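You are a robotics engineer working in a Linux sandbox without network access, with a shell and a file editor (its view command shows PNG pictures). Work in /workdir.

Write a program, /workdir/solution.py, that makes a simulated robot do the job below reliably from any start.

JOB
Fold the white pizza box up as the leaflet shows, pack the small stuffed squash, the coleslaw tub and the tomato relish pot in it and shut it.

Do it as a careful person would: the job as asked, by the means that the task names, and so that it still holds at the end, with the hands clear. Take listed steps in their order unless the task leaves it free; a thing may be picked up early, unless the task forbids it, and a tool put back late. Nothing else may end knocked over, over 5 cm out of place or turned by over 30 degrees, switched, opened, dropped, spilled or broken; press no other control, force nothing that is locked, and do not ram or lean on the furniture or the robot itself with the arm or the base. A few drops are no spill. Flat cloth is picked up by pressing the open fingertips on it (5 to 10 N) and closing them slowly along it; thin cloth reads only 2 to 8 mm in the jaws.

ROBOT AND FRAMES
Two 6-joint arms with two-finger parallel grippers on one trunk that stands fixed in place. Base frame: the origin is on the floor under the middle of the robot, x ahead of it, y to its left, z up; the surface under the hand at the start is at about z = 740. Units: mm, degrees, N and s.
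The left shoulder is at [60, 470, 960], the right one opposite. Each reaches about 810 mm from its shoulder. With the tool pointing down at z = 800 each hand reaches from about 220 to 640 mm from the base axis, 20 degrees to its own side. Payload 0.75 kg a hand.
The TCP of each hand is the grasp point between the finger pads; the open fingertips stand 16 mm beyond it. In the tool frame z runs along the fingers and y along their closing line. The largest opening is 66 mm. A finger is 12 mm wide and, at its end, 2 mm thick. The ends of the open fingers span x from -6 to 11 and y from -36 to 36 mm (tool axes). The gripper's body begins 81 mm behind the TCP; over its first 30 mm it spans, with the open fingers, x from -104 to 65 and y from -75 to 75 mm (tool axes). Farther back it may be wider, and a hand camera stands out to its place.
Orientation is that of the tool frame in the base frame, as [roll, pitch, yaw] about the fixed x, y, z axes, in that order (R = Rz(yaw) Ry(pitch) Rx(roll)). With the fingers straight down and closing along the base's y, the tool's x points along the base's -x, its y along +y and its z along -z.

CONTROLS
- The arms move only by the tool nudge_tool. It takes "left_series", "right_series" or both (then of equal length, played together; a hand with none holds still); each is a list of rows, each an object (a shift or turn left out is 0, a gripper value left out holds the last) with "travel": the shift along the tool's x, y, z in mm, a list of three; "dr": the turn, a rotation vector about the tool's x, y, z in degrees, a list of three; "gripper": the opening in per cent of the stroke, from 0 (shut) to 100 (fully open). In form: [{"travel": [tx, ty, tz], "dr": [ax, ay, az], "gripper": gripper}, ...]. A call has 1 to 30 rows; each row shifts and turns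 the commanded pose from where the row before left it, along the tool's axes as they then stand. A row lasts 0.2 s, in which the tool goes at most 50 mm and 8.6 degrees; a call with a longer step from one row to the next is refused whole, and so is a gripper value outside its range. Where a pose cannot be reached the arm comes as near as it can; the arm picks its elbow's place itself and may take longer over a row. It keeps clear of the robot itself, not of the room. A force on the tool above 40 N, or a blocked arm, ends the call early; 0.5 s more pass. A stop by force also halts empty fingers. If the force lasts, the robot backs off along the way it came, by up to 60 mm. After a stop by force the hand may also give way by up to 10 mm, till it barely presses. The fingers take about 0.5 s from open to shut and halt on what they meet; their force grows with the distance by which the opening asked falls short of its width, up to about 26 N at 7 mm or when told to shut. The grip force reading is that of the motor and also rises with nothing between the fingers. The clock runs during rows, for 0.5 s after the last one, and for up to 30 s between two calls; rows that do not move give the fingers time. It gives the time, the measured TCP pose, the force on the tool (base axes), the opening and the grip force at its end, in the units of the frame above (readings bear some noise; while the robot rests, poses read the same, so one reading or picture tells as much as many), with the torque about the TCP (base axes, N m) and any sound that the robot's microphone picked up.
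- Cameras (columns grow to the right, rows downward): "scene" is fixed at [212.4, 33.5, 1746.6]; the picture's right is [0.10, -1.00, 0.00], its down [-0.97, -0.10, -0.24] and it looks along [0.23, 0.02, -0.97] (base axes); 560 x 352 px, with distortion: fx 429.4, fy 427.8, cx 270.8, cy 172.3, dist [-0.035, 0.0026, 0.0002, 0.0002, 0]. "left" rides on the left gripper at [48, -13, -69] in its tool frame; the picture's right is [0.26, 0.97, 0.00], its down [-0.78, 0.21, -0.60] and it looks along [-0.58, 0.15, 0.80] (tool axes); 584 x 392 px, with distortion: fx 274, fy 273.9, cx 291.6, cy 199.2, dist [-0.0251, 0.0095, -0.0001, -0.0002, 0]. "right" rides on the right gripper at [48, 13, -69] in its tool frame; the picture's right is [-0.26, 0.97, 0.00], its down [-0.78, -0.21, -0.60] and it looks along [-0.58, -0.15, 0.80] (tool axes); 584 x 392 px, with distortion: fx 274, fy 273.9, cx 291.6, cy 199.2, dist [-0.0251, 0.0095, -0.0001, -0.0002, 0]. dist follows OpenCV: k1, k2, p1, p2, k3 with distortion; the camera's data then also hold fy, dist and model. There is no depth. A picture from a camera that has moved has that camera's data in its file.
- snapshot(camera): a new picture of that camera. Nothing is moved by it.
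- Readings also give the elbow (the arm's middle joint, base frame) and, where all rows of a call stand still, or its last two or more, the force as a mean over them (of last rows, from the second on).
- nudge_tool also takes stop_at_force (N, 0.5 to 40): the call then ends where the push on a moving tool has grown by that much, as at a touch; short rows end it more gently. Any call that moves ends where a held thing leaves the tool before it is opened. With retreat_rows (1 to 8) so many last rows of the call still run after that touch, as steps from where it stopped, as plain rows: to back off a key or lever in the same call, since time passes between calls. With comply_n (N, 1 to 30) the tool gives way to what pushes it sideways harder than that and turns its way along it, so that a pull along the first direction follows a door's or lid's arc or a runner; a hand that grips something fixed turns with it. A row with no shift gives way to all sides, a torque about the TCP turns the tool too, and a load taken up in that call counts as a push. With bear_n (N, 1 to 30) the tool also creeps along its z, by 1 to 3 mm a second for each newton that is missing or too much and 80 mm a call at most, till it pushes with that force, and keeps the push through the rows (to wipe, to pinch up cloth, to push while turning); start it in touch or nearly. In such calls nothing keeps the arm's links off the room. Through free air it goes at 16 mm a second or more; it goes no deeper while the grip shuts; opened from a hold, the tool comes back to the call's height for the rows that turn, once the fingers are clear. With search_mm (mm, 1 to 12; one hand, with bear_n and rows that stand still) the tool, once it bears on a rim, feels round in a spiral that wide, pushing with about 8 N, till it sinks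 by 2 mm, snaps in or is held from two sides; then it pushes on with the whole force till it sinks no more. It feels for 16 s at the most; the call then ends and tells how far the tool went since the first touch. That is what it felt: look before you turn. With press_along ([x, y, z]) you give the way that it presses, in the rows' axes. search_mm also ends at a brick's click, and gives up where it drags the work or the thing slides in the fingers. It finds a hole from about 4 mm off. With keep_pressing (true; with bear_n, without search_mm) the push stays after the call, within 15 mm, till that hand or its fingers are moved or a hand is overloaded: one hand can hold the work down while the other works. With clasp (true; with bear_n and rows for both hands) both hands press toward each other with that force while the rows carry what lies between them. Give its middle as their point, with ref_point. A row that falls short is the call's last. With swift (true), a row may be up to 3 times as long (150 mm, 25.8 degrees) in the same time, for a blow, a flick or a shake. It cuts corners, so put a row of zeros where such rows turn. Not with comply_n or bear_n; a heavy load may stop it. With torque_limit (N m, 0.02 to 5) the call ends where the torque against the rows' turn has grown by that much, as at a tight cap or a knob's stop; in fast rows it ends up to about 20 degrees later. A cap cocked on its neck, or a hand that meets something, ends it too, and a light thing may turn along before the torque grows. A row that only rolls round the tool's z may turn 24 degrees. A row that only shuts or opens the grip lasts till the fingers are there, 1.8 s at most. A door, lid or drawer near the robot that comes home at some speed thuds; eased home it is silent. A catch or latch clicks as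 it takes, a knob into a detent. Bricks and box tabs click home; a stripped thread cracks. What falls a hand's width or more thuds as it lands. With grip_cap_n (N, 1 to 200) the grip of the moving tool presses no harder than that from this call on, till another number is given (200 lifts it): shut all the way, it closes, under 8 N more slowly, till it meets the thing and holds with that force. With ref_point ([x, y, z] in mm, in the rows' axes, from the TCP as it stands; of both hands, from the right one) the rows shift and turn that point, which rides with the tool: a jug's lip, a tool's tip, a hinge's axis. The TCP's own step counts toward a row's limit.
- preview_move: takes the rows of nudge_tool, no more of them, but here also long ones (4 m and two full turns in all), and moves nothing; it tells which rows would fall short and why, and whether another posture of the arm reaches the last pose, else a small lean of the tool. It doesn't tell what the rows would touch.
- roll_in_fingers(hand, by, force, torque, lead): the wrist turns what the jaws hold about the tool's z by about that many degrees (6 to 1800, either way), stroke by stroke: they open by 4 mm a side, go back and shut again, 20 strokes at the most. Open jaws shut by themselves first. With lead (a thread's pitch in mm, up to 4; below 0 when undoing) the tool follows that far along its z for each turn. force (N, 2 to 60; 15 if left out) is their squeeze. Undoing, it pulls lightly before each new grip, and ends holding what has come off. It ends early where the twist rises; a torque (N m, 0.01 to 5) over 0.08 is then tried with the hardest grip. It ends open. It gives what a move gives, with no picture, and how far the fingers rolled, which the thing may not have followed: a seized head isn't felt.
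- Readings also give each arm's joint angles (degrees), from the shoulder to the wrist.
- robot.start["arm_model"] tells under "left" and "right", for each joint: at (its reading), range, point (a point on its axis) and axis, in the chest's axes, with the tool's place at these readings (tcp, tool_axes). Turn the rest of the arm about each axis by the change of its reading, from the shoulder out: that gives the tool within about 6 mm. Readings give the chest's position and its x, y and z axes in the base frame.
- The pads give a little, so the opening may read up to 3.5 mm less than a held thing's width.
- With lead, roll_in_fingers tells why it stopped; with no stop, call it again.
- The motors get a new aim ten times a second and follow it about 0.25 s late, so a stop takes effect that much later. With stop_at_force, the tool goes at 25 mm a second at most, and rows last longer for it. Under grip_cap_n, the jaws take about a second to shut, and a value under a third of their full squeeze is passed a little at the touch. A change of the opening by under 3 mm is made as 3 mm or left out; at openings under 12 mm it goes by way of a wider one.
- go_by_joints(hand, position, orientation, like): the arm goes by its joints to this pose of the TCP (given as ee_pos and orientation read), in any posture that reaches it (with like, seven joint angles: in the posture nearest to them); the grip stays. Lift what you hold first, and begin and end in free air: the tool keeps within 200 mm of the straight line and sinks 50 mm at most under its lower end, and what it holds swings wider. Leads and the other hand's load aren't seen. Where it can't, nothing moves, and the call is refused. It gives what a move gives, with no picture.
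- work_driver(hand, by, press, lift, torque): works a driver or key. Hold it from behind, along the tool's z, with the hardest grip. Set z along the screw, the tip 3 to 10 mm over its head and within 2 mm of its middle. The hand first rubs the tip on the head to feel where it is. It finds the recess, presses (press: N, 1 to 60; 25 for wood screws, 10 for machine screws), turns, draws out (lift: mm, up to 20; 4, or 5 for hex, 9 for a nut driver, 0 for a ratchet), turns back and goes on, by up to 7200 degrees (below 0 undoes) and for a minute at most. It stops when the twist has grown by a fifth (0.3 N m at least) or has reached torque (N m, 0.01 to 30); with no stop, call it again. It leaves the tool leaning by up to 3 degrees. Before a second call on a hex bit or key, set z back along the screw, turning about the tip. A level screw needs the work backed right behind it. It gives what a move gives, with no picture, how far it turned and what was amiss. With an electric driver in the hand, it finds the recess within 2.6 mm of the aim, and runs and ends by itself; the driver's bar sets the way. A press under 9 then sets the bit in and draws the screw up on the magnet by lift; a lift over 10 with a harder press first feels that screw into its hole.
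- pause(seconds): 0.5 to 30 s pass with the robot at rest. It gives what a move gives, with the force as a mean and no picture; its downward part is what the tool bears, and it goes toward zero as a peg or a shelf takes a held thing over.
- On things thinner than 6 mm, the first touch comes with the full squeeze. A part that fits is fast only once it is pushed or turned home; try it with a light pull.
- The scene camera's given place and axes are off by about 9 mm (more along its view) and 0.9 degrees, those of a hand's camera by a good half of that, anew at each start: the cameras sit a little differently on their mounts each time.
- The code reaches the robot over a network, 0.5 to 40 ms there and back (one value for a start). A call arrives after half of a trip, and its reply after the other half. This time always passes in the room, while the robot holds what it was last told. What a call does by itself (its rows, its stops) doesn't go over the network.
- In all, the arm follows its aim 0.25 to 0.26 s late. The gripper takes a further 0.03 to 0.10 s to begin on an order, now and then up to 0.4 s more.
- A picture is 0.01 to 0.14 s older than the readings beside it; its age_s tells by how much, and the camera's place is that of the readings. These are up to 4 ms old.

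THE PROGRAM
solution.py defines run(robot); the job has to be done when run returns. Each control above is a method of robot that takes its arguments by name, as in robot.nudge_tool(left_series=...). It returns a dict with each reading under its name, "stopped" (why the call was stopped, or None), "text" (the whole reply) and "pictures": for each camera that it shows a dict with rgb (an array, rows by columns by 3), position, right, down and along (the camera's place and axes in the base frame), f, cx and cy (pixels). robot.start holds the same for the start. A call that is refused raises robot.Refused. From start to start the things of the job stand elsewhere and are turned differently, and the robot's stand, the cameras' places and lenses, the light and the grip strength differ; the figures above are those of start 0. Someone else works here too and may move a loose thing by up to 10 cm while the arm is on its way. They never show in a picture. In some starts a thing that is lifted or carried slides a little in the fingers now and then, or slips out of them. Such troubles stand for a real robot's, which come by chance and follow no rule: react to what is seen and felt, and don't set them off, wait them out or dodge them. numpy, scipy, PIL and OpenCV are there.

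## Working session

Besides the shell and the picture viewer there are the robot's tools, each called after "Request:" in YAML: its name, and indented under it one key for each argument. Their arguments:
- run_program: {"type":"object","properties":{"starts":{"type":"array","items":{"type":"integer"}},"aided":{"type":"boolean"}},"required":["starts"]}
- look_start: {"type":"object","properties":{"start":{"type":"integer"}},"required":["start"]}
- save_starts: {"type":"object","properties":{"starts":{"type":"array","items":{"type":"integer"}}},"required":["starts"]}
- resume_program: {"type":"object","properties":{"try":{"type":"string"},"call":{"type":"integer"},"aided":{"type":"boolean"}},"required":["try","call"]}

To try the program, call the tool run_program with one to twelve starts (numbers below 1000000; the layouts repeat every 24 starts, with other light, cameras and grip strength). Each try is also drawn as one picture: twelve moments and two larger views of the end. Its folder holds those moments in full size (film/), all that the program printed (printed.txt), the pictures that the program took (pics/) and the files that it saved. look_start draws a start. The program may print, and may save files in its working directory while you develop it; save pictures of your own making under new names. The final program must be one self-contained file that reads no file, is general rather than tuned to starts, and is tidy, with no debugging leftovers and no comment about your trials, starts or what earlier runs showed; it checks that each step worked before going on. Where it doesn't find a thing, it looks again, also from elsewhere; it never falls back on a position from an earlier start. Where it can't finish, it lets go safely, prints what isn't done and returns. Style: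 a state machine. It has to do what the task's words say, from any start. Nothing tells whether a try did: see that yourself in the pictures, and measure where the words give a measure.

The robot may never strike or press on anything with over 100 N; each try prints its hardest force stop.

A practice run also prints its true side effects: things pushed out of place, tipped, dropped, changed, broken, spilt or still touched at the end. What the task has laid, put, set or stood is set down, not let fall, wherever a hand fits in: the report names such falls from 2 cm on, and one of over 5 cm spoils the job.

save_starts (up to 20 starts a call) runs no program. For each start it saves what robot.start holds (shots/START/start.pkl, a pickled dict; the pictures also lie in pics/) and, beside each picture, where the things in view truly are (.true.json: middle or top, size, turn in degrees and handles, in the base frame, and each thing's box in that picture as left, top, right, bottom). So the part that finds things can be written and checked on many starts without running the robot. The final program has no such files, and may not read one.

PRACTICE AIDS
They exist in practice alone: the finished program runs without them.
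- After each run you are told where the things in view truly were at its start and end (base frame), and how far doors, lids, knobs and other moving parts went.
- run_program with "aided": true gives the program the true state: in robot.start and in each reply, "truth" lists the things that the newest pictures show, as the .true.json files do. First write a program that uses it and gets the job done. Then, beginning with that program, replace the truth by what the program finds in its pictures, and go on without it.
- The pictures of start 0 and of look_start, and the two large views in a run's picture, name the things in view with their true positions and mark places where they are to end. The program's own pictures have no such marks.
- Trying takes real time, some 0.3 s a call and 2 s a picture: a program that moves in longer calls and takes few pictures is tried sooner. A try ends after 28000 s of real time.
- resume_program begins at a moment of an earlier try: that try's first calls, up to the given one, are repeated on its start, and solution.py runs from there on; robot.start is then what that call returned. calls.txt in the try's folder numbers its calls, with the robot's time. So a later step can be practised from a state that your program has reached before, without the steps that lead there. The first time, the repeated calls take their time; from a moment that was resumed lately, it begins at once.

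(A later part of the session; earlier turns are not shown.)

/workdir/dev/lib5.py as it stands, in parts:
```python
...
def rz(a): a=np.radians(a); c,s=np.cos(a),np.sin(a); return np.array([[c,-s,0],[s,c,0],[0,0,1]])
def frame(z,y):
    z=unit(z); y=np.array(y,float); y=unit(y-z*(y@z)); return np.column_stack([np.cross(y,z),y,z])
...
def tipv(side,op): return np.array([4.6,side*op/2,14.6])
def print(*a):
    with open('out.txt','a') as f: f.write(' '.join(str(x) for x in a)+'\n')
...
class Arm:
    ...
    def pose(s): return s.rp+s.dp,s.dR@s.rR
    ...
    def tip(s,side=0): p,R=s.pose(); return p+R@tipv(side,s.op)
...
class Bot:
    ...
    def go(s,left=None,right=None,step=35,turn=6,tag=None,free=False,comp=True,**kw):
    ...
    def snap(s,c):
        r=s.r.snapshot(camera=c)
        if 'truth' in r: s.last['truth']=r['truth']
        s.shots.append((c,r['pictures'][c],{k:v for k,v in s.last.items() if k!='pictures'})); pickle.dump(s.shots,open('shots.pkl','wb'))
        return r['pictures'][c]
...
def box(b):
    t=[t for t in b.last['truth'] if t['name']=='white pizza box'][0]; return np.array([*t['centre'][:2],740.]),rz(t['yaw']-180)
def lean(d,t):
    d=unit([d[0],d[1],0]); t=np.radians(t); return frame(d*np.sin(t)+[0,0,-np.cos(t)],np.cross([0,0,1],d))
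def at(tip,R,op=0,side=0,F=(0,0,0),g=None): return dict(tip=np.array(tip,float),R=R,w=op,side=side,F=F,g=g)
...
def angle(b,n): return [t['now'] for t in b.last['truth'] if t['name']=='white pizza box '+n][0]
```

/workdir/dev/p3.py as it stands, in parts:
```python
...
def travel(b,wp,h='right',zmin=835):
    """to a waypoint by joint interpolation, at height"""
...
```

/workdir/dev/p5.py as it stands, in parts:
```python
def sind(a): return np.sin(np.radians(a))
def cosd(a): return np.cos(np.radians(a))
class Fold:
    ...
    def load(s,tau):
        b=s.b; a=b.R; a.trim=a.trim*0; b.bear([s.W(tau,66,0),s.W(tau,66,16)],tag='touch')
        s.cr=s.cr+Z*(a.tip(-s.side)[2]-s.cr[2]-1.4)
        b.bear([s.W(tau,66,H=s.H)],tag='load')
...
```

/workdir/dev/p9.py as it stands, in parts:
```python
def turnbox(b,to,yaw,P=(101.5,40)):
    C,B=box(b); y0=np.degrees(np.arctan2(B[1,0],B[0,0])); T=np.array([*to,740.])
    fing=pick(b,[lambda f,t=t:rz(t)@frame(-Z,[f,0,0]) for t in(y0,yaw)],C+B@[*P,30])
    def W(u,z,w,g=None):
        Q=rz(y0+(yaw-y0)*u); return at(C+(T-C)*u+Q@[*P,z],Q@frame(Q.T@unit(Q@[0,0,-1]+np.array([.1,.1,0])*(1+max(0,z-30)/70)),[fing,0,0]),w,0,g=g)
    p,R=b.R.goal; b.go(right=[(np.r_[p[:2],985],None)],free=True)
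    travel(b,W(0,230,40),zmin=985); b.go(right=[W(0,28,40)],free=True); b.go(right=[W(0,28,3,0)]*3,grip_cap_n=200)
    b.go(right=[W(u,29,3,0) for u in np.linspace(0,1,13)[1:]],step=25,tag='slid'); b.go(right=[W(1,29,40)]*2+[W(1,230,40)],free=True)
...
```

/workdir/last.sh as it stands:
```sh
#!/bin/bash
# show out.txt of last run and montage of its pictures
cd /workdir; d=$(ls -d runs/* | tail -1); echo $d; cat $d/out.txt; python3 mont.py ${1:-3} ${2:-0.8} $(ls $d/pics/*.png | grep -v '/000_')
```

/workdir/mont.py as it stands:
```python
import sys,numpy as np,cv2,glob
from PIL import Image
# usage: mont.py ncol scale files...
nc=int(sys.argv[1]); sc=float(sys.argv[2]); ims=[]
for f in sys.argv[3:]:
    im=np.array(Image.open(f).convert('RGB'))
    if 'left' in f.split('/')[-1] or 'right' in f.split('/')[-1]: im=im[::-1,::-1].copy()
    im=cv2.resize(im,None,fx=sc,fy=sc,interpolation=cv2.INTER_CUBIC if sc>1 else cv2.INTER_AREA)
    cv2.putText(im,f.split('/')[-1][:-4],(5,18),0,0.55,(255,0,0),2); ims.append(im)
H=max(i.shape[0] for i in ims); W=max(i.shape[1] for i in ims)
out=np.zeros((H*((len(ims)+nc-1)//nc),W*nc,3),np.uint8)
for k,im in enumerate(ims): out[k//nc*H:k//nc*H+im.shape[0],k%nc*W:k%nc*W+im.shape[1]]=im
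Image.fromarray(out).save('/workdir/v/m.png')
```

Request:
resume_program:
  try: "runs/073_start12"
  call: 340
  aided: true

```text
start 12: the program ran to its end; ended at 684 s after 15 calls; force stops 0; side effects: none; picture: runs/075_start12/film.png
truly, at the start (base frame, mm): white pizza box middle [422.0, -164.0, 741.0], turned -180.0 degrees; small stuffed squash middle [593.0, 152.0, 768.0], turned -86.0 degrees; white pizza box inside top [422.0, -165.0, 743.0], turned -180.0 degrees; coleslaw tub middle [473.0, 145.0, 769.0], turned -86.0 degrees; tomato relish pot middle [396.0, 140.0, 765.0], turned -86.0 degrees; cherry cheese board middle [518.0, 147.0, 745.0], turned -86.0 degrees; white pizza box right side middle [296.0, -164.0, 741.0], turned to -0.0 degrees (shut 90.0, open 0.0); white pizza box back wall middle [422.0, -275.0, 741.0], turned to -0.0 degrees (shut 90.0, open 0.0); white pizza box front wall middle [422.0, -53.0, 741.0], turned to -0.0 degrees (shut 90.0, open 0.0); white pizza box right back ear middle [296.0, -275.0, 741.0], turned to 0.0 degrees (shut 90.0, open 0.0); white pizza box right front ear middle [296.0, -52.0, 741.0], turned to -0.0 degrees (shut 90.0, open 0.0); white pizza box wall top middle [421.0, -25.0, 741.0], turned to -0.0 degrees (shut 90.0, open 0.0); white pizza box left side middle [548.0, -163.0, 741.0], turned to 0.0 degrees (shut 90.0, open 0.0); white pizza box inner wall middle [421.0, 3.0, 741.0], turned to -0.0 degrees (shut 90.0, open 0.0); white pizza box left back ear middle [548.0, -274.0, 741.0], turned to 0.0 degrees (shut 90.0, open 0.0); white pizza box left front ear middle [548.0, -51.0, 741.0], turned to -0.0 degrees (shut 90.0, open 0.0)
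truly, at the end (base frame, mm): white pizza box middle [488.0, -61.0, 741.0], turned 101.0 degrees; small stuffed squash middle [593.0, 152.0, 768.0], turned -86.0 degrees; white pizza box inside top [487.0, -61.0, 743.0], turned 101.0 degrees; tomato relish pot middle [396.0, 140.0, 765.0], turned -86.0 degrees; white pizza box left side middle [507.0, -160.0, 766.0], turned to 91.5 degrees (shut 90.0, open 0.0); white pizza box right side middle [469.0, 39.0, 766.0], turned to 88.8 degrees (shut 90.0, open 0.0); white pizza box wall top middle [571.0, -45.0, 791.0], turned to 82.4 degrees (shut 90.0, open 0.0); white pizza box inner wall middle [567.0, -46.0, 767.0], turned to 96.7 degrees (shut 90.0, open 0.0); white pizza box front wall middle [574.0, -45.0, 766.0], turned to 89.5 degrees (shut 90.0, open 0.0); white pizza box right back ear middle [398.0, -2.0, 767.0], turned to 101.0 degrees (shut 90.0, open 0.0); white pizza box left back ear middle [424.0, -148.0, 765.0], turned to 97.7 degrees (shut 90.0, open 0.0); cherry cheese board middle [518.0, 147.0, 745.0], turned -86.0 degrees; white pizza box back wall middle [386.0, -81.0, 759.0], turned to 44.0 degrees (shut 90.0, open 0.0); white pizza box right lid wing middle [335.0, 23.0, 860.0], turned to 39.7 degrees (shut 90.0, open 0.0); white pizza box left lid wing middle [379.0, -193.0, 861.0], turned to 49.8 degrees (shut 90.0, open 0.0); white pizza box lid middle [346.0, -88.0, 854.0], turned to 29.3 degrees (shut 90.0, open 0.0)
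truly, parts that move: white pizza box right side turns from 90 (shut) to 0 (open) degrees: -0 at the start, -0 to 88.8 on the way, 88.8 at the end; white pizza box back wall turns from 90 (shut) to 0 (open) degrees: -0 at the start, -0 to 44.9 on the way, 44 at the end; white pizza box front wall turns from 90 (shut) to 0 (open) degrees: -0 at the start, -0 to 89.5 on the way, 89.5 at the end; white pizza box right back ear turns from 90 (shut) to 0 (open) degrees: 0 at the start, 0 to 101 on the way, 101 at the end; white pizza box right front ear turns from 90 (shut) to 0 (open) degrees: -0 at the start, -0 to 89.7 on the way, 89.7 at the end; white pizza box wall top turns from 90 (shut) to 0 (open) degrees: -0 at the start, -0 to 82.4 on the way, 82.4 at the end; white pizza box left side turns from 90 (shut) to 0 (open) degrees: 0 at the start, 0 to 91.5 on the way, 91.5 at the end; white pizza box inner wall turns from 90 (shut) to 0 (open) degrees: -0 at the start, -0 to 96.7 on the way, 96.7 at the end
```

```bash
cd /workdir; ./last.sh
```

```text
runs/075_start12
h 64.35528428686565 126.57500045959738
pre l e [0.5 0.5 1.9] tips [350.1 41.9 888.4] F [-1.3 3.7 -0.1] op 0.0 16.5 llw=40 rlw=35 lf=104 l=30 lbe=98 rbe=101 ls=92 rs=89 bw=45 wt=82 box 490,-76,741 -79 0
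pre r e [0.8 0.6 -0.0] tips [407.0 -234.0 887.3] F [-2.7 -1.4 0.3] op 0.0 17.9 box 490,-76,741 -79 0
A1 l e [-9.9 -12.2 5.3] tips [364.4 4.7 895.9] F [-1.9 3.1 0.0] op 0.0 16.1 llw=50 rlw=40 iw=97 box 488,-61,741 -79 0
A1 r e [-11.0 12.5 0.1] tips [406.7 -191.6 890.7] F [-2.5 -1.1 -0.3] op 0.0 18.2 box 488,-61,741 -79 0
A2 l e [-15.0 -18.5 5.7] tips [437.4 3.7 880.5] F [-3.4 3.6 0.1] op 0.0 16.4 box 488,-61,741 -79 0
A2 r e [-20.1 27.4 -0.4] tips [471.5 -153.3 874.3] F [-3.2 -1.5 -0.1] op 0.0 18.0 box 488,-61,741 -79 0
A3 l e [-34.0 -42.0 11.4] tips [453.2 -19.4 866.1] F [-3.1 4.2 0.4] op 0.0 16.6 box 488,-61,741 -79 0
A3 r e [-42.8 60.8 0.9] tips [481.0 -108.0 855.5] F [-3.4 -3.6 0.0] op 0.0 17.7 box 488,-61,741 -79 0
B1 l e [-38.0 -47.9 12.3] tips [476.6 -19.8 840.4] F [-4.8 4.1 0.7] op 0.0 16.6 lfe=90 fw=90 rfe=90 box 488,-61,741 -79 0
B1 r e [-46.6 68.9 1.4] tips [504.7 -94.7 829.5] F [-4.7 -2.2 0.2] op 0.0 18.6 box 488,-61,741 -79 0
B2 l e [-36.4 -48.7 13.2] tips [484.0 -19.4 811.3] F [-3.3 2.3 0.7] op 0.0 15.9 box 488,-61,741 -79 0
B2 r e [-46.6 69.5 2.3] tips [510.6 -93.1 800.4] F [-5.6 -3.4 0.7] op 0.0 18.5 box 488,-61,741 -79 0
C l e [-27.9 -39.4 7.1] tips [492.5 10.8 788.5] F [-5.1 5.1 -0.1] op 0.0 15.9 box 488,-61,741 -79 0
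C r e [-34.1 57.5 1.3] tips [531.2 -124.2 782.7] F [-5.0 -3.0 1.3] op 0.0 17.9 box 488,-61,741 -79 0
LIMIT left [39.8 71.8 25.5 5.4 75.3 49.8] [529.9 54.6 753.4]
```

```bash
cd /workdir; d=runs/075_start12; ls $d/pics/*.png $d/film; python3 mont.py 2 1.0 $(ls $d/pics/*left.png $d/pics/*right.png | grep -v /000_ | sort | head -2) $d/film/$(ls $d/film | sed -n 5p) $d/film/$(ls $d/film | sed -n 7p)
```

```text
runs/075_start12/pics/398_scene.png
runs/075_start12/pics/402_left.png
runs/075_start12/pics/403_right.png
runs/075_start12/pics/407_left.png
runs/075_start12/pics/408_right.png
runs/075_start12/pics/411_left.png

runs/075_start12/film:
00_667s.png
01_667s.png
02_667s.png
03_669s.png
04_669s.png
05_669s.png
06_669s.png
07_669s.png
08_669s.png
09_684s.png
10_684s.png
11_684s.png
```

View /workdir/v/m.png

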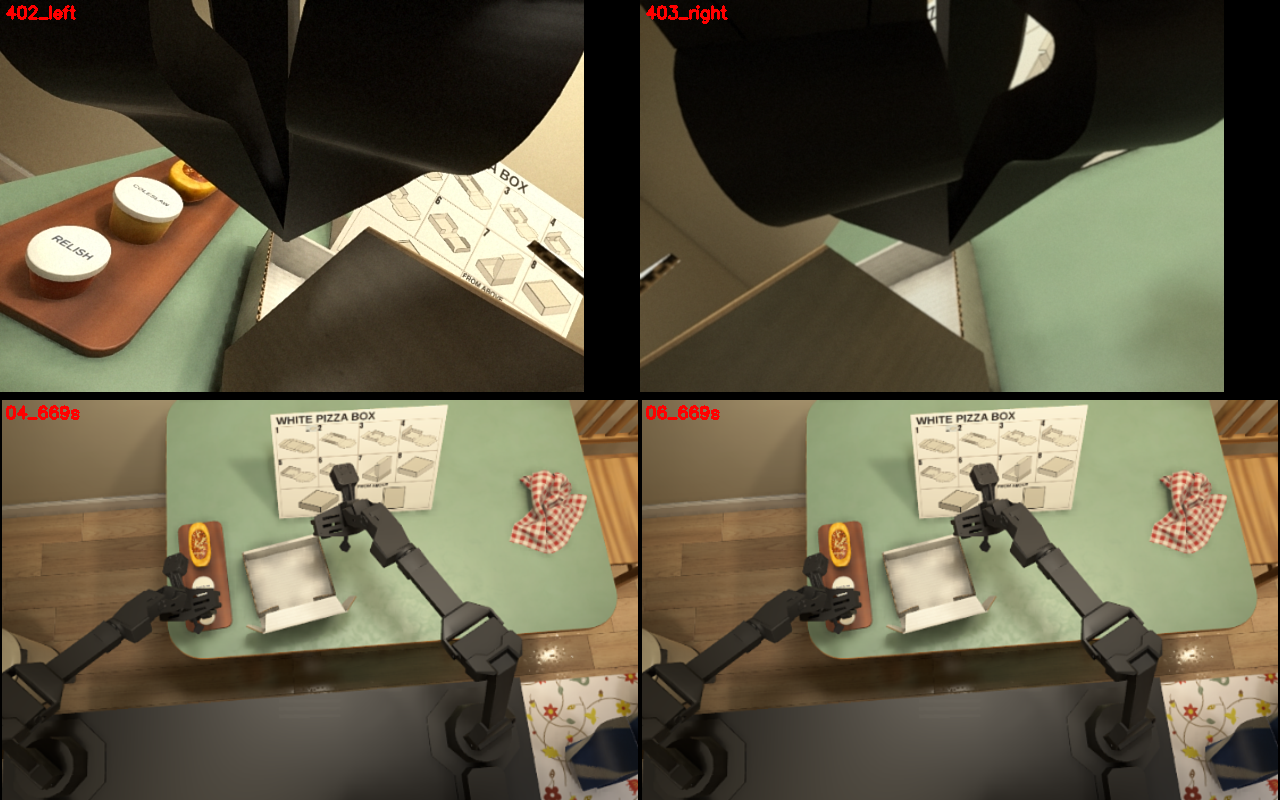

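```bash
cd /workdir; cat >> dev/p9.py <<'EOF'
def thing(b,n): return [t for t in b.last['truth'] if t['name']==n][0]
def pack(b,name,XY,tilt,hgt,cap=5.5):
    t=thing(b,name); C,B=box(b); P=np.array([*t['centre'][:2],750+hgt-6.]); Q=C+B@[*XY,3+hgt-6]; S=np.array([60,470,0.])
    d0,d1=(P-S)*[1,1,0],(Q-S)*[1,1,0]
    if 'squash' in name:
        u=rz(t['yaw'])@[0,1,0]; d0=u*np.sign(u@d0); d1=-B[:,1]
    R0,R1=lean(d0,tilt),lean(d1,tilt); print(name,t)
    travel(b,dict(tip=P+Z*70,R=R0,w=66,side=None,F=(0,0,0),g=None),'left',zmin=880); b.go(left=[(P+Z*32,R0)],free=True,tag='over'); b.snap('left')
    b.go(left=[(P,R0)],step=15,tag='down'); b.go(left=[at(P+R0@tipv(0,0),R0,66,0,g=0)]*8,grip_cap_n=cap,tag='grip')
    G=lambda p,R:at(p+R@tipv(0,0),R,66,0,g=0)
    b.go(left=[G(P+Z*80,R0),G(Q+Z*85,R1)],tag='carry',free=True); b.go(left=[G(Q+Z*8,R1),G(Q,R1)],step=15,tag='set'); b.snap('left')
    b.go(left=[(Q,R1,66)]*3+[(Q+Z*85,R1)],tag='up',free=True); print([ (t['name'],t['centre'],t.get('tilt')) for t in b.last['truth'] if t['name']==name])
EOF
cat > dev/e46.py <<'EOF'
def main(b):
    b.snap('scene')
    pack(b,'small stuffed squash',(-48,-3),22,30); b.snap('scene')
    pack(b,'tomato relish pot',(45,-20),33,28); b.snap('scene'); pack(b,'coleslaw tub',(45,35),22,36)
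    b.go(left=[([330,200,900],None)],free=True); b.snap('scene')
    turnbox(b,(460,-70),-80); b.snap('scene')
EOF
cat dev/lib5.py dev/p3.py dev/p5.py dev/p6.py dev/p7.py dev/p8.py dev/p9.py dev/e46.py > solution.py; python3 -c "
import json;print([t for t in json.load(open('shots/12/pics/000_scene.true.json')) if 'pizza' not in t['name']])" 2>&1 | cut -c1-1500
```

```text
Traceback (most recent call last):
  File "<string>", line 2, in <module>
    import json;print([t for t in json.load(open('shots/12/pics/000_scene.true.json')) if 'pizza' not in t['name']])
                                                                                                         ~^^^^^^^^
TypeError: string indices must be integers, not 'str'
```

Request:
resume_program:
  try: "runs/071_start12"
  call: 333
  aided: true

```text
start 12: the program crashed; ended at 653 s after 1 calls; force stops 0; side effects: none; picture: runs/076_start12/film.png
truly, at the start (base frame, mm): white pizza box middle [422.0, -164.0, 741.0], turned -180.0 degrees; small stuffed squash middle [593.0, 152.0, 768.0], turned -86.0 degrees; white pizza box inside top [422.0, -165.0, 743.0], turned -180.0 degrees; coleslaw tub middle [473.0, 145.0, 769.0], turned -86.0 degrees; tomato relish pot middle [396.0, 140.0, 765.0], turned -86.0 degrees; cherry cheese board middle [518.0, 147.0, 745.0], turned -86.0 degrees; white pizza box right side middle [296.0, -164.0, 741.0], turned to -0.0 degrees (shut 90.0, open 0.0); white pizza box back wall middle [422.0, -275.0, 741.0], turned to -0.0 degrees (shut 90.0, open 0.0); white pizza box front wall middle [422.0, -53.0, 741.0], turned to -0.0 degrees (shut 90.0, open 0.0); white pizza box right back ear middle [296.0, -275.0, 741.0], turned to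 0.0 degrees (shut 90.0, open 0.0); white pizza box right front ear middle [296.0, -52.0, 741.0], turned to -0.0 degrees (shut 90.0, open 0.0); white pizza box wall top middle [421.0, -25.0, 741.0], turned to -0.0 degrees (shut 90.0, open 0.0); white pizza box left side middle [548.0, -163.0, 741.0], turned to 0.0 degrees (shut 90.0, open 0.0); white pizza box inner wall middle [421.0, 3.0, 741.0], turned to -0.0 degrees (shut 90.0, open 0.0); white pizza box left back ear middle [548.0, -274.0, 741.0], turned to 0.0 degrees (shut 90.0, open 0.0); white pizza box left front ear middle [548.0, -51.0, 741.0], turned to -0.0 degrees (shut 90.0, open 0.0)
truly, at the end (base frame, mm): white pizza box middle [408.0, -97.0, 741.0], turned -178.0 degrees; small stuffed squash middle [593.0, 152.0, 768.0], turned -86.0 degrees; white pizza box inside top [408.0, -99.0, 743.0], turned -178.0 degrees; coleslaw tub middle [473.0, 145.0, 769.0], turned -86.0 degrees; tomato relish pot middle [396.0, 140.0, 765.0], turned -86.0 degrees; white pizza box lid flap middle [412.0, -228.0, 937.0], turned to 103.7 degrees (shut 90.0, open 0.0); white pizza box lid middle [412.0, -232.0, 858.0], turned to 31.1 degrees (shut 90.0, open 0.0); white pizza box wall top middle [406.0, -14.0, 791.0], turned to 82.4 degrees (shut 90.0, open 0.0); white pizza box left lid wing middle [523.0, -218.0, 863.0], turned to 40.5 degrees (shut 90.0, open 0.0); white pizza box front wall middle [406.0, -10.0, 766.0], turned to 89.5 degrees (shut 90.0, open 0.0); white pizza box inner wall middle [406.0, -17.0, 767.0], turned to 96.7 degrees (shut 90.0, open 0.0); white pizza box right lid wing middle [299.0, -225.0, 863.0], turned to 34.9 degrees (shut 90.0, open 0.0); cherry cheese board middle [518.0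, 147.0, 745.0], turned -86.0 degrees; white pizza box back wall middle [411.0, -200.0, 760.0], turned to 47.8 degrees (shut 90.0, open 0.0); white pizza box left back ear middle [485.0, -175.0, 767.0], turned to 97.8 degrees (shut 90.0, open 0.0); white pizza box right back ear middle [335.0, -177.0, 767.0], turned to 101.1 degrees (shut 90.0, open 0.0)
truly, parts that move: white pizza box right side turns from 90 (shut) to 0 (open) degrees: -0 at the start, -0 to -0 on the way, -0 at the end; white pizza box back wall turns from 90 (shut) to 0 (open) degrees: -0 at the start, -0 to 47.8 on the way, 47.8 at the end; white pizza box front wall turns from 90 (shut) to 0 (open) degrees: -0 at the start, -0 to 89.5 on the way, 89.5 at the end; white pizza box right back ear turns from 90 (shut) to 0 (open) degrees: 0 at the start, 0 to 101.1 on the way, 101.1 at the end; white pizza box right front ear turns from 90 (shut) to 0 (open) degrees: -0 at the start, -0 to -0 on the way, -0 at the end; white pizza box wall top turns from 90 (shut) to 0 (open) degrees: -0 at the start, -0 to 82.4 on the way, 82.4 at the end; white pizza box left side turns from 90 (shut) to 0 (open) degrees: 0 at the start, 0 to 0 on the way, 0 at the end; white pizza box inner wall turns from 90 (shut) to 0 (open) degrees: -0 at the start, -0 to 96.7 on the way, 96.7 at the end
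Traceback (most recent call last):
  File "solution.py", line 130, in run
    try: main(Bot(robot))
         ~~~~^^^^^^^^^^^^
  File "solution.py", line 517, in main
    pack(b,'small stuffed squash',(-48,-3),22,30); b.snap('scene')
    ~~~~^^^^^^^^^^^^^^^^^^^^^^^^^^^^^^^^^^^^^^^^^
  File "solution.py", line 510, in pack
    travel(b,dict(tip=P+Z*70,R=R0,w=66,side=None,F=(0,0,0),g=None),'left',zmin=880); b.go(left=[(P+Z*32,R0)],free=True,tag='over'); b.snap('left')
    ~~~~~~^^^^^^^^^^^^^^^^^^^^^^^^^^^^^^^^^^^^^^^^^^^^^^^^^^^^^^^^^^^^^^^^^^^^^^^^^
  File "solution.py", line 193, in travel
    a=b.arms[h]; g,R=a.goal; p=wp['tip']-wp['R']@tipv(wp['side'],wp['w']); top=np.r_[g[:2],max(g[2],zmin)]
                                                 ~~~~^^^^^^^^^^^^^^^^^^^^
  File "solution.py", line 14, in tipv
    def tipv(side,op): return np.array([4.6,side*op/2,14.6])
                                            ~~~~^~~
TypeError: unsupported operand type(s) for *: 'NoneType' and 'int'
```

```bash
cd /workdir; ./last.sh 4 0.6
```

```text
runs/076_start12
small stuffed squash {'name': 'small stuffed squash', 'centre': [593.0, 152.0, 768.0], 'size': [56.0, 125.0, 37.0], 'yaw': -86.0, 'tilt': 0, 'foot_top_z': [750.0, 787.0]}
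```

```bash
cd /workdir; sed -i "s/travel(b,dict(tip=P+Z\*70,R=R0,w=66,side=None,F=(0,0,0),g=None),'left',zmin=880)/travel(b,at(P+Z*60,R0,66),'left',zmin=880)/" dev/p9.py; cat > mk.sh <<'EOF'
#!/bin/bash
cd /workdir; cat dev/lib5.py dev/p3.py dev/p5.py dev/p6.py dev/p7.py dev/p8.py dev/p9.py dev/$1.py > solution.py
EOF
chmod +x mk.sh; ./mk.sh e46
```

```text
(no output)
```

Request:
resume_program:
  try: "runs/071_start12"
  call: 333
  aided: true

```text
start 12: the program ran to its end; ended at 670 s after 12 calls; force stops 0; side effects: none; picture: runs/077_start12/film.png
truly, at the start (base frame, mm): white pizza box middle [422.0, -164.0, 741.0], turned -180.0 degrees; small stuffed squash middle [593.0, 152.0, 768.0], turned -86.0 degrees; white pizza box inside top [422.0, -165.0, 743.0], turned -180.0 degrees; coleslaw tub middle [473.0, 145.0, 769.0], turned -86.0 degrees; tomato relish pot middle [396.0, 140.0, 765.0], turned -86.0 degrees; cherry cheese board middle [518.0, 147.0, 745.0], turned -86.0 degrees; white pizza box right side middle [296.0, -164.0, 741.0], turned to -0.0 degrees (shut 90.0, open 0.0); white pizza box back wall middle [422.0, -275.0, 741.0], turned to -0.0 degrees (shut 90.0, open 0.0); white pizza box front wall middle [422.0, -53.0, 741.0], turned to -0.0 degrees (shut 90.0, open 0.0); white pizza box right back ear middle [296.0, -275.0, 741.0], turned to 0.0 degrees (shut 90.0, open 0.0); white pizza box right front ear middle [296.0, -52.0, 741.0], turned to -0.0 degrees (shut 90.0, open 0.0); white pizza box wall top middle [421.0, -25.0, 741.0], turned to -0.0 degrees (shut 90.0, open 0.0); white pizza box left side middle [548.0, -163.0, 741.0], turned to 0.0 degrees (shut 90.0, open 0.0); white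 pizza box inner wall middle [421.0, 3.0, 741.0], turned to -0.0 degrees (shut 90.0, open 0.0); white pizza box left back ear middle [548.0, -274.0, 741.0], turned to 0.0 degrees (shut 90.0, open 0.0); white pizza box left front ear middle [548.0, -51.0, 741.0], turned to -0.0 degrees (shut 90.0, open 0.0)
truly, at the end (base frame, mm): white pizza box middle [407.0, -96.0, 741.0], turned -178.0 degrees; small stuffed squash middle [358.0, -100.0, 761.0], turned -179.0 degrees; white pizza box inside top [407.0, -98.0, 743.0], turned -178.0 degrees; coleslaw tub middle [473.0, 145.0, 769.0], turned -86.0 degrees; tomato relish pot middle [396.0, 140.0, 765.0], turned -86.0 degrees; white pizza box lid flap middle [411.0, -230.0, 936.0], turned to 103.7 degrees (shut 90.0, open 0.0); white pizza box lid middle [411.0, -233.0, 857.0], turned to 30.7 degrees (shut 90.0, open 0.0); white pizza box wall top middle [404.0, -13.0, 791.0], turned to 82.4 degrees (shut 90.0, open 0.0); white pizza box left lid wing middle [522.0, -218.0, 863.0], turned to 40.5 degrees (shut 90.0, open 0.0); cherry cheese board middle [518.0, 147.0, 745.0], turned -86.0 degrees; white pizza box front wall middle [404.0, -10.0, 766.0], turned to 89.5 degrees (shut 90.0, open 0.0); white pizza box inner wall middle [405.0, -17.0, 767.0], turned to 96.7 degrees (shut 90.0, open 0.0); white pizza box right lid wing middle [298.0, -227.0, 863.0], turned to 34.9 degrees (shut 90.0, open 0.0); white pizza box back wall middle [410.0, -200.0, 760.0], turned to 47.3 degrees (shut 90.0, open 0.0); white pizza box left back ear middle [484.0, -174.0, 767.0], turned to 97.8 degrees (shut 90.0, open 0.0); white pizza box right back ear middle [334.0, -177.0, 767.0], turned to 101.1 degrees (shut 90.0, open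 0.0)
truly, parts that move: white pizza box right side turns from 90 (shut) to 0 (open) degrees: -0 at the start, -0 to 88.7 on the way, 88.7 at the end; white pizza box back wall turns from 90 (shut) to 0 (open) degrees: -0 at the start, -0 to 47.8 on the way, 47.3 at the end; white pizza box front wall turns from 90 (shut) to 0 (open) degrees: -0 at the start, -0 to 89.5 on the way, 89.5 at the end; white pizza box right back ear turns from 90 (shut) to 0 (open) degrees: 0 at the start, 0 to 101.1 on the way, 101.1 at the end; white pizza box right front ear turns from 90 (shut) to 0 (open) degrees: -0 at the start, -0 to -0 on the way, -0 at the end; white pizza box wall top turns from 90 (shut) to 0 (open) degrees: -0 at the start, -0 to 82.4 on the way, 82.4 at the end; white pizza box left side turns from 90 (shut) to 0 (open) degrees: 0 at the start, 0 to 88.8 on the way, 88.8 at the end; white pizza box inner wall turns from 90 (shut) to 0 (open) degrees: -0 at the start, -0 to 96.7 on the way, 96.7 at the end
```

```bash
cd /workdir; ./last.sh 4 0.6
```

```text
runs/077_start12
small stuffed squash {'name': 'small stuffed squash', 'centre': [593.0, 152.0, 768.0], 'size': [56.0, 125.0, 37.0], 'yaw': -86.0, 'tilt': 0, 'foot_top_z': [750.0, 787.0]}
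over l e [0.0 -0.7 -0.1] tips [591.9 184.4 790.9] [596.6 118.6 790.4] F [0.0 -0.1 1.9] op 65.9 0.0 lf=104 l=31 llw=40 rlw=35 bw=48 lbe=98 rbe=101 wt=82 fw=90 iw=97 box 408,-97,741 2 0
down l e [-2.1 -1.1 -0.0] tips [589.9 183.9 758.9] [594.2 118.2 758.6] F [-2.0 1.4 1.0] op 65.9 0.0 box 408,-97,741 2 0
grip l e [-0.8 -0.1 -0.3] tips [591.5 179.9 758.5] [595.2 124.2 758.3] F [-1.8 1.1 3.8] op 55.8 4.1 box 408,-97,741 2 0
carry l e [-2.1 -0.4 -1.3] tips [386.1 -102.4 835.7] [330.3 -103.9 835.2] F [-4.3 7.9 -2.1] op 55.8 3.6 rs=89 box 408,-97,741 2 0
set l e [-2.0 -0.7 4.2] tips [386.2 -102.8 756.3] [330.4 -104.3 755.6] F [0.0 0.5 3.8] op 55.8 3.8 ls=89 box 408,-97,741 2 0
up l e [-0.0 1.2 -6.9] tips [393.2 -100.5 830.0] [327.3 -102.4 829.6] F [-0.2 -1.5 -2.3] op 65.9 0.0 box 407,-96,741 2 0
[('small stuffed squash', [358.0, -100.0, 761.0], 0)]
tomato relish pot {'name': 'tomato relish pot', 'centre': [396.0, 140.0, 765.0], 'size': [42.0, 42.0, 30.0], 'yaw': -86.0, 'tilt': 0, 'foot_top_z': [750.0, 780.0]}
LIMIT left [44.5 23.1 117.8 0.0 6.1 0.0] [396.0 140.0 804.0]
```

View /workdir/v/m.png

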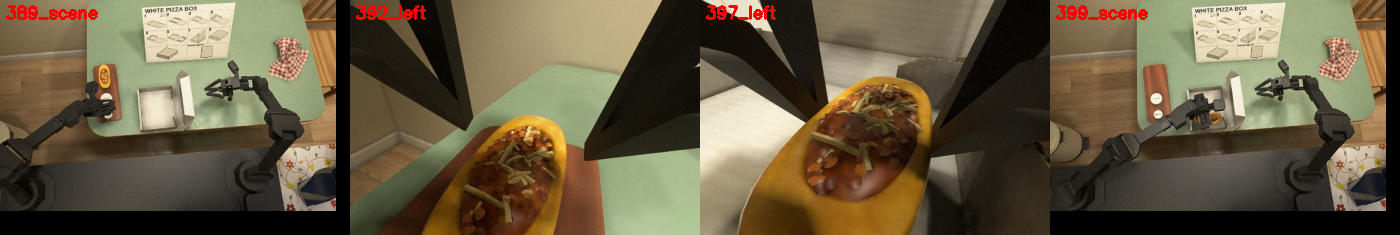

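```bash
cd /workdir; sed -i "s/    if 'squash' in name:/    d0=rz(40 if tilt>25 else 0)@d0\n    if 'squash' in name:/" dev/p9.py; sed -i "/stuffed squash/d" dev/e46.py; ./mk.sh e46; tail -3 runs/077_start12/calls.txt
```

```text
343 667.9 s nudge_tool
344 667.9 s snapshot
345 670.3 s nudge_tool
```

Request:
resume_program:
  try: "runs/077_start12"
  call: 344
  aided: true

```text
start 12: the program ran to its end; ended at 681 s after 7 calls; force stops 0; side effects: supper relish is still touched; picture: runs/078_start12/film.png
truly, at the start (base frame, mm): white pizza box middle [422.0, -164.0, 741.0], turned -180.0 degrees; small stuffed squash middle [593.0, 152.0, 768.0], turned -86.0 degrees; white pizza box inside top [422.0, -165.0, 743.0], turned -180.0 degrees; coleslaw tub middle [473.0, 145.0, 769.0], turned -86.0 degrees; tomato relish pot middle [396.0, 140.0, 765.0], turned -86.0 degrees; cherry cheese board middle [518.0, 147.0, 745.0], turned -86.0 degrees; white pizza box right side middle [296.0, -164.0, 741.0], turned to -0.0 degrees (shut 90.0, open 0.0); white pizza box back wall middle [422.0, -275.0, 741.0], turned to -0.0 degrees (shut 90.0, open 0.0); white pizza box front wall middle [422.0, -53.0, 741.0], turned to -0.0 degrees (shut 90.0, open 0.0); white pizza box right back ear middle [296.0, -275.0, 741.0], turned to 0.0 degrees (shut 90.0, open 0.0); white pizza box right front ear middle [296.0, -52.0, 741.0], turned to -0.0 degrees (shut 90.0, open 0.0); white pizza box wall top middle [421.0, -25.0, 741.0], turned to -0.0 degrees (shut 90.0, open 0.0); white pizza box left side middle [548.0, -163.0, 741.0], turned to 0.0 degrees (shut 90.0, open 0.0); white pizza box inner wall middle [421.0, 3.0, 741.0], turned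 to -0.0 degrees (shut 90.0, open 0.0); white pizza box left back ear middle [548.0, -274.0, 741.0], turned to 0.0 degrees (shut 90.0, open 0.0); white pizza box left front ear middle [548.0, -51.0, 741.0], turned to -0.0 degrees (shut 90.0, open 0.0)
truly, at the end (base frame, mm): white pizza box middle [407.0, -96.0, 741.0], turned -178.0 degrees; small stuffed squash middle [358.0, -100.0, 761.0], turned -179.0 degrees; coleslaw tub middle [473.0, 145.0, 769.0], turned -86.0 degrees; tomato relish pot middle [453.0, -108.0, 829.0], turned -135.0 degrees; white pizza box lid flap middle [411.0, -230.0, 936.0], turned to 103.7 degrees (shut 90.0, open 0.0); white pizza box left side middle [509.0, -93.0, 766.0], turned to 88.8 degrees (shut 90.0, open 0.0); white pizza box left back ear middle [484.0, -174.0, 767.0], turned to 97.8 degrees (shut 90.0, open 0.0); white pizza box wall top middle [404.0, -13.0, 791.0], turned to 82.4 degrees (shut 90.0, open 0.0); white pizza box left lid wing middle [522.0, -218.0, 863.0], turned to 40.5 degrees (shut 90.0, open 0.0); white pizza box back wall middle [410.0, -200.0, 760.0], turned to 47.3 degrees (shut 90.0, open 0.0); white pizza box inner wall middle [405.0, -17.0, 767.0], turned to 96.7 degrees (shut 90.0, open 0.0); white pizza box lid middle [411.0, -233.0, 857.0], turned to 30.7 degrees (shut 90.0, open 0.0); white pizza box front wall middle [404.0, -10.0, 766.0], turned to 89.5 degrees (shut 90.0, open 0.0); white pizza box right back ear middle [334.0, -177.0, 767.0], turned to 101.1 degrees (shut 90.0, open 0.0); white pizza box right side middle [305.0, -100.0, 766.0], turned to 88.7 degrees (shut 90.0, open 0.0); white pizza box right lid wing middle [298.0, -227.0, 863.0], turned to 34.9 degrees (shut 90.0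, open 0.0)
truly, parts that move: white pizza box right side turns from 90 (shut) to 0 (open) degrees: -0 at the start, -0 to 88.7 on the way, 88.7 at the end; white pizza box back wall turns from 90 (shut) to 0 (open) degrees: -0 at the start, -0 to 47.8 on the way, 47.3 at the end; white pizza box front wall turns from 90 (shut) to 0 (open) degrees: -0 at the start, -0 to 89.5 on the way, 89.5 at the end; white pizza box right back ear turns from 90 (shut) to 0 (open) degrees: 0 at the start, 0 to 101.1 on the way, 101.1 at the end; white pizza box right front ear turns from 90 (shut) to 0 (open) degrees: -0 at the start, -0 to -0 on the way, -0 at the end; white pizza box wall top turns from 90 (shut) to 0 (open) degrees: -0 at the start, -0 to 82.4 on the way, 82.4 at the end; white pizza box left side turns from 90 (shut) to 0 (open) degrees: 0 at the start, 0 to 88.8 on the way, 88.8 at the end; white pizza box inner wall turns from 90 (shut) to 0 (open) degrees: -0 at the start, -0 to 96.7 on the way, 96.7 at the end
```

```bash
cd /workdir; ./last.sh 4 0.6
```

```text
runs/078_start12
tomato relish pot {'name': 'tomato relish pot', 'centre': [396.0, 140.0, 765.0], 'size': [42.0, 42.0, 30.0], 'yaw': -86.0, 'tilt': 0, 'foot_top_z': [750.0, 780.0]}
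over l e [-1.2 -0.4 1.1] tips [401.4 172.0 790.2] [396.4 106.3 790.6] F [0.6 -0.3 1.8] op 65.9 0.0 lf=104 l=31 wt=82 fw=90 iw=97 llw=40 rlw=35 bw=47 lbe=98 rbe=101 box 407,-96,741 2 0
down l e [-1.2 2.1 -0.6] tips [401.3 174.7 756.8] [396.3 109.0 756.5] F [-0.9 0.8 1.3] op 65.9 0.0 rs=89 box 407,-96,741 2 0
grip l e [-1.4 2.0 -2.1] tips [400.1 161.2 755.2] [397.0 122.3 755.0] F [-1.3 1.7 1.9] op 39.0 5.8 box 407,-96,741 2 0
carry l e [2.2 1.3 -5.5] tips [473.3 -105.3 829.8] [441.0 -127.3 829.6] F [-4.0 6.3 0.2] op 39.0 5.9 ls=89 box 407,-96,741 2 0
LIMIT left [56.1 69.2 32.8 0.0 45.0 0.0] [452.7 -114.4 773.0]
```

View /workdir/v/m.png

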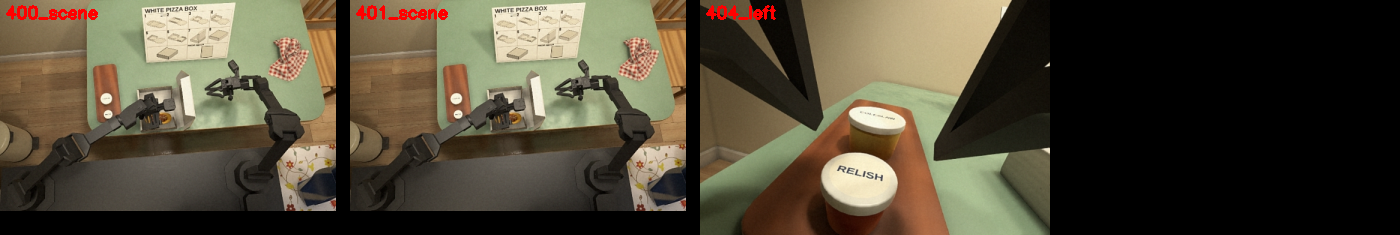

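```bash
cd /workdir; sed -i "s/(45,-20),33,28/(22,-12),36,28/; s/(45,35),22,36/(48,42),24,36/" dev/e46.py; ./mk.sh e46
```

```text
(no output)
```

Request:
resume_program:
  try: "runs/077_start12"
  call: 344
  aided: true

```text
start 12: the program ran to its end; ended at 717 s after 29 calls; force stops 0; side effects: none; picture: runs/079_start12/film.png
truly, at the start (base frame, mm): white pizza box middle [422.0, -164.0, 741.0], turned -180.0 degrees; small stuffed squash middle [593.0, 152.0, 768.0], turned -86.0 degrees; white pizza box inside top [422.0, -165.0, 743.0], turned -180.0 degrees; coleslaw tub middle [473.0, 145.0, 769.0], turned -86.0 degrees; tomato relish pot middle [396.0, 140.0, 765.0], turned -86.0 degrees; cherry cheese board middle [518.0, 147.0, 745.0], turned -86.0 degrees; white pizza box right side middle [296.0, -164.0, 741.0], turned to -0.0 degrees (shut 90.0, open 0.0); white pizza box back wall middle [422.0, -275.0, 741.0], turned to -0.0 degrees (shut 90.0, open 0.0); white pizza box front wall middle [422.0, -53.0, 741.0], turned to -0.0 degrees (shut 90.0, open 0.0); white pizza box right back ear middle [296.0, -275.0, 741.0], turned to 0.0 degrees (shut 90.0, open 0.0); white pizza box right front ear middle [296.0, -52.0, 741.0], turned to -0.0 degrees (shut 90.0, open 0.0); white pizza box wall top middle [421.0, -25.0, 741.0], turned to -0.0 degrees (shut 90.0, open 0.0); white pizza box left side middle [548.0, -163.0, 741.0], turned to 0.0 degrees (shut 90.0, open 0.0); white pizza box inner wall middle [421.0, 3.0, 741.0], turned to -0.0 degrees (shut 90.0, open 0.0); white pizza box left back ear middle [548.0, -274.0, 741.0], turned to 0.0 degrees (shut 90.0, open 0.0); white pizza box left front ear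 middle [548.0, -51.0, 741.0], turned to -0.0 degrees (shut 90.0, open 0.0)
truly, at the end (base frame, mm): white pizza box middle [465.0, -69.0, 741.0], turned 101.0 degrees; small stuffed squash middle [451.0, -19.0, 761.0], turned 100.0 degrees; white pizza box inside top [463.0, -70.0, 743.0], turned 101.0 degrees; coleslaw tub middle [509.0, -110.0, 762.0], turned 179.0 degrees; tomato relish pot middle [455.0, -92.0, 758.0], turned 146.0 degrees; white pizza box right lid wing middle [316.0, 16.0, 862.0], turned to 34.9 degrees (shut 90.0, open 0.0); white pizza box left lid wing middle [360.0, -203.0, 862.0], turned to 40.5 degrees (shut 90.0, open 0.0); white pizza box lid flap middle [329.0, -96.0, 935.0], turned to 103.6 degrees (shut 90.0, open 0.0); white pizza box left side middle [484.0, -169.0, 766.0], turned to 88.7 degrees (shut 90.0, open 0.0); white pizza box left front ear middle [561.0, -125.0, 767.0], turned to 89.6 degrees (shut 90.0, open 0.0); white pizza box wall top middle [547.0, -53.0, 791.0], turned to 82.4 degrees (shut 90.0, open 0.0); white pizza box lid middle [328.0, -96.0, 856.0], turned to 30.2 degrees (shut 90.0, open 0.0); white pizza box left back ear middle [401.0, -158.0, 767.0], turned to 97.7 degrees (shut 90.0, open 0.0); white pizza box inner wall middle [543.0, -54.0, 767.0], turned to 96.7 degrees (shut 90.0, open 0.0); white pizza box front wall middle [550.0, -53.0, 766.0], turned to 89.4 degrees (shut 90.0, open 0.0); white pizza box right side middle [445.0, 31.0, 766.0], turned to 88.8 degrees (shut 90.0, open 0.0)
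truly, parts that move: white pizza box right side turns from 90 (shut) to 0 (open) degrees: -0 at the start, -0 to 88.8 on the way, 88.8 at the end; white pizza box back wall turns from 90 (shut) to 0 (open) degrees: -0 at the start, -0 to 47.3 on the way, 46.2 at the end; white pizza box front wall turns from 90 (shut) to 0 (open) degrees: -0 at the start, -0 to 89.5 on the way, 89.4 at the end; white pizza box right back ear turns from 90 (shut) to 0 (open) degrees: 0 at the start, 0 to 101.1 on the way, 101 at the end; white pizza box right front ear turns from 90 (shut) to 0 (open) degrees: -0 at the start, -0 to -0 on the way, -0 at the end; white pizza box wall top turns from 90 (shut) to 0 (open) degrees: -0 at the start, -0 to 82.4 on the way, 82.4 at the end; white pizza box left side turns from 90 (shut) to 0 (open) degrees: 0 at the start, 0 to 91.6 on the way, 88.7 at the end; white pizza box inner wall turns from 90 (shut) to 0 (open) degrees: -0 at the start, -0 to 96.7 on the way, 96.7 at the end
```

```bash
cd /workdir; ./last.sh 4 0.6; tail -2 $(ls -d runs/* | tail -1)/calls.txt
```

```text
runs/079_start12
tomato relish pot {'name': 'tomato relish pot', 'centre': [396.0, 140.0, 765.0], 'size': [42.0, 42.0, 30.0], 'yaw': -86.0, 'tilt': 0, 'foot_top_z': [750.0, 780.0]}
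over l e [-2.1 1.3 -1.4] tips [401.2 173.9 788.2] [396.3 108.1 787.9] F [-0.8 1.6 1.8] op 65.9 0.0 lf=104 l=31 wt=82 iw=97 llw=40 rlw=35 bw=47 lbe=98 rbe=101 rs=89 box 407,-96,741 2 0
down l e [-0.7 3.0 -0.7] tips [402.7 175.5 756.9] [397.4 109.8 756.6] F [-1.5 1.6 1.5] op 65.9 0.0 fw=90 box 407,-96,741 2 0
grip l e [-0.4 2.0 -1.8] tips [401.8 161.0 755.6] [398.9 122.1 755.7] F [-1.9 2.3 2.1] op 39.0 5.9 box 407,-96,741 2 0
carry l e [4.1 1.5 -2.2] tips [452.7 -99.2 833.5] [419.8 -120.2 833.1] F [-3.4 5.3 0.1] op 39.0 5.8 ls=89 box 407,-96,741 2 0
set l e [4.3 1.0 3.2] tips [452.8 -99.7 753.7] [420.0 -120.8 753.6] F [-3.6 5.8 4.6] op 39.0 5.0 box 407,-96,741 2 0
up l e [4.8 2.3 -8.1] tips [464.5 -90.9 827.4] [409.1 -126.7 827.2] F [0.8 -1.6 -1.7] op 65.9 0.1 box 407,-96,741 2 0
[('tomato relish pot', [431.0, -104.0, 758.0], 0)]
coleslaw tub {'name': 'coleslaw tub', 'centre': [473.0, 145.0, 769.0], 'size': [56.0, 56.0, 38.0], 'yaw': -86.0, 'tilt': 0, 'foot_top_z': [750.0, 788.0]}
over l e [-1.6 0.2 1.9] tips [493.0 170.0 798.4] [452.5 118.0 799.0] F [0.6 0.4 1.3] op 65.9 0.1 box 407,-96,741 2 0
down l e [-1.9 -0.3 2.0] tips [492.7 169.5 766.6] [452.2 117.6 767.0] F [-0.1 0.7 0.9] op 65.9 0.1 box 407,-96,741 2 0
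grip l e [-2.3 -0.1 -0.1] tips [488.6 164.7 764.6] [455.5 122.8 764.8] F [-1.5 0.3 3.2] op 53.4 3.9 box 407,-96,741 2 0
carry l e [-1.0 0.1 0.8] tips [474.9 -37.3 843.9] [432.5 -69.7 843.2] F [-4.6 5.6 -0.8] op 53.4 3.3 box 407,-96,741 2 0
set l e [0.1 -3.0 6.5] tips [476.3 -40.9 764.6] [433.4 -72.7 764.1] F [0.7 -1.8 3.2] op 53.4 3.8 box 407,-96,741 2 0
up l e [0.7 -0.2 -5.0] tips [481.6 -34.1 838.0] [428.9 -73.7 837.6] F [1.1 -1.3 -2.4] op 65.9 0.0 box 409,-92,741 2 0
[('coleslaw tub', [457.0, -55.0, 762.0], 0)]
slid r e [1.0 2.4 -2.4] tips [518.0 -160.7 766.6] F [6.3 4.0 -1.9] op 2.3 23.0 box 465,-69,741 -79 0
372 716.9 s nudge_tool
373 716.9 s snapshot
```

View /workdir/v/m.png

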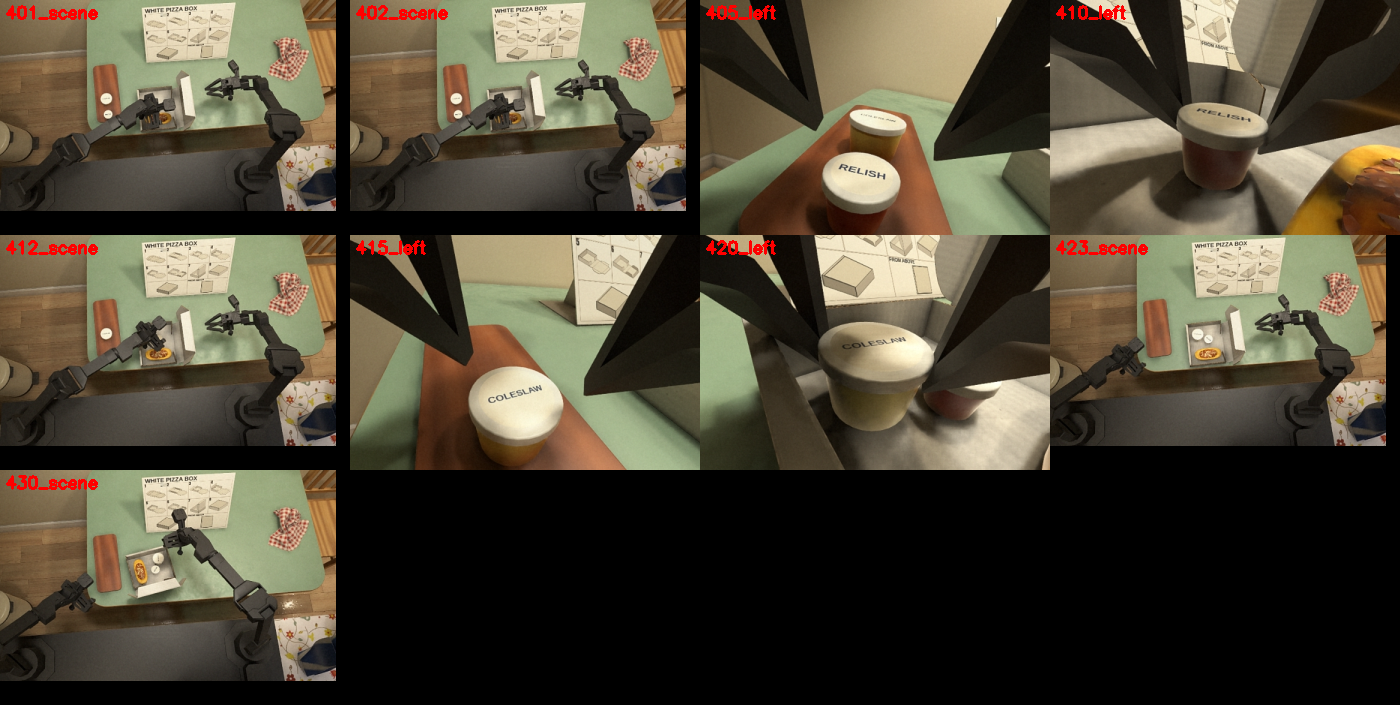

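```bash
cd /workdir
cat >> dev/p9.py <<'EOF'
def clasp2(b,r=105,lead=5,lam0=36):
    C,B=box(b); a0,l0=angle(b,'back wall'),angle(b,'lid'); w0={1:angle(b,'left lid wing'),-1:angle(b,'right lid wing')}; T0=a0+l0
    def lid(T,r,s):
        u=np.clip((T-T0)/(135-T0),0,1); al=a0+(90-a0)*u
        return np.array([0,-86.6-49*cosd(al)+15*u,1.4+49*sind(al)])+r*np.array([0,-cosd(T),sind(T)])+s*np.array([0,sind(T),cosd(T)])
    def tool(sx,T,out):
        lam=np.interp(T,[T0,110,150,175],[lam0,28,8,0]); z=-np.array([sx*sind(out),-cosd(out)*sind(lam),cosd(out)*cosd(lam)])
        return frame(z,[-1,0,0])
    def W(sx,T,k,N=0,gap=0,up=0):
        w=w0[sx]+(93-w0[sx])*k
        P=lid(T,r,40*sind(w)+lead)+[sx*(97.3+40*cosd(w)+1.4*sind(w)+1.1+gap),0,up]
        return at(C+B@P,B@tool(sx,T,26.5),0,0,B@[-sx*N,0,0])
    H={'right':1,'left':-1}
    for hd,sx in H.items(): travel(b,W(sx,T0,0,gap=45,up=70),hd,zmin=970)
    b.go(**{hd:[W(sx,T0,0,gap=40),W(sx,T0,0,gap=10)] for hd,sx in H.items()},free=True,tag='pre')
    def run(f,pts,tag):
        b.go(**{hd:[f(sx,*p) for p in pts] for hd,sx in H.items()})
        c,Q=box(b); a,l=angle(b,'back wall'),angle(b,'lid'); T=a+l; o=[]
        for hd in H:
            p=Q.T@(b.arms[hd].tip()-c)-[0,-86.6-49*cosd(a),1.4+49*sind(a)]; o+=[hd[0],np.array([p[0],p@[0,-cosd(T),sind(T)],p@[0,sind(T),cosd(T)]]),'e',B.T@(b.arms[hd].pose()[0]-b.arms[hd].goal[0]),'F',B.T@b.arms[hd].F]
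        print(tag,pts[-1],*o,'w %.0f %.0f bw %.0f l %.0f'%(angle(b,'left lid wing'),angle(b,'right lid wing'),a,l),B.T@(c-C))
    for k,n in((0,0),(.15,0),(.3,1),(.45,2),(.6,3),(.7,4)): run(W,[(T0,k,n)],'A1')
    b.snap('left'); b.snap('right')
    for T in np.linspace(T0,110,6)[1:]: run(W,[(T,.7,5)],'A2')
    b.snap('left'); b.snap('right')
EOF
cat > dev/e47.py <<'EOF'
def main(b):
    b.snap('scene'); clasp2(b)
EOF
./mk.sh e47
```

```text
(no output)
```

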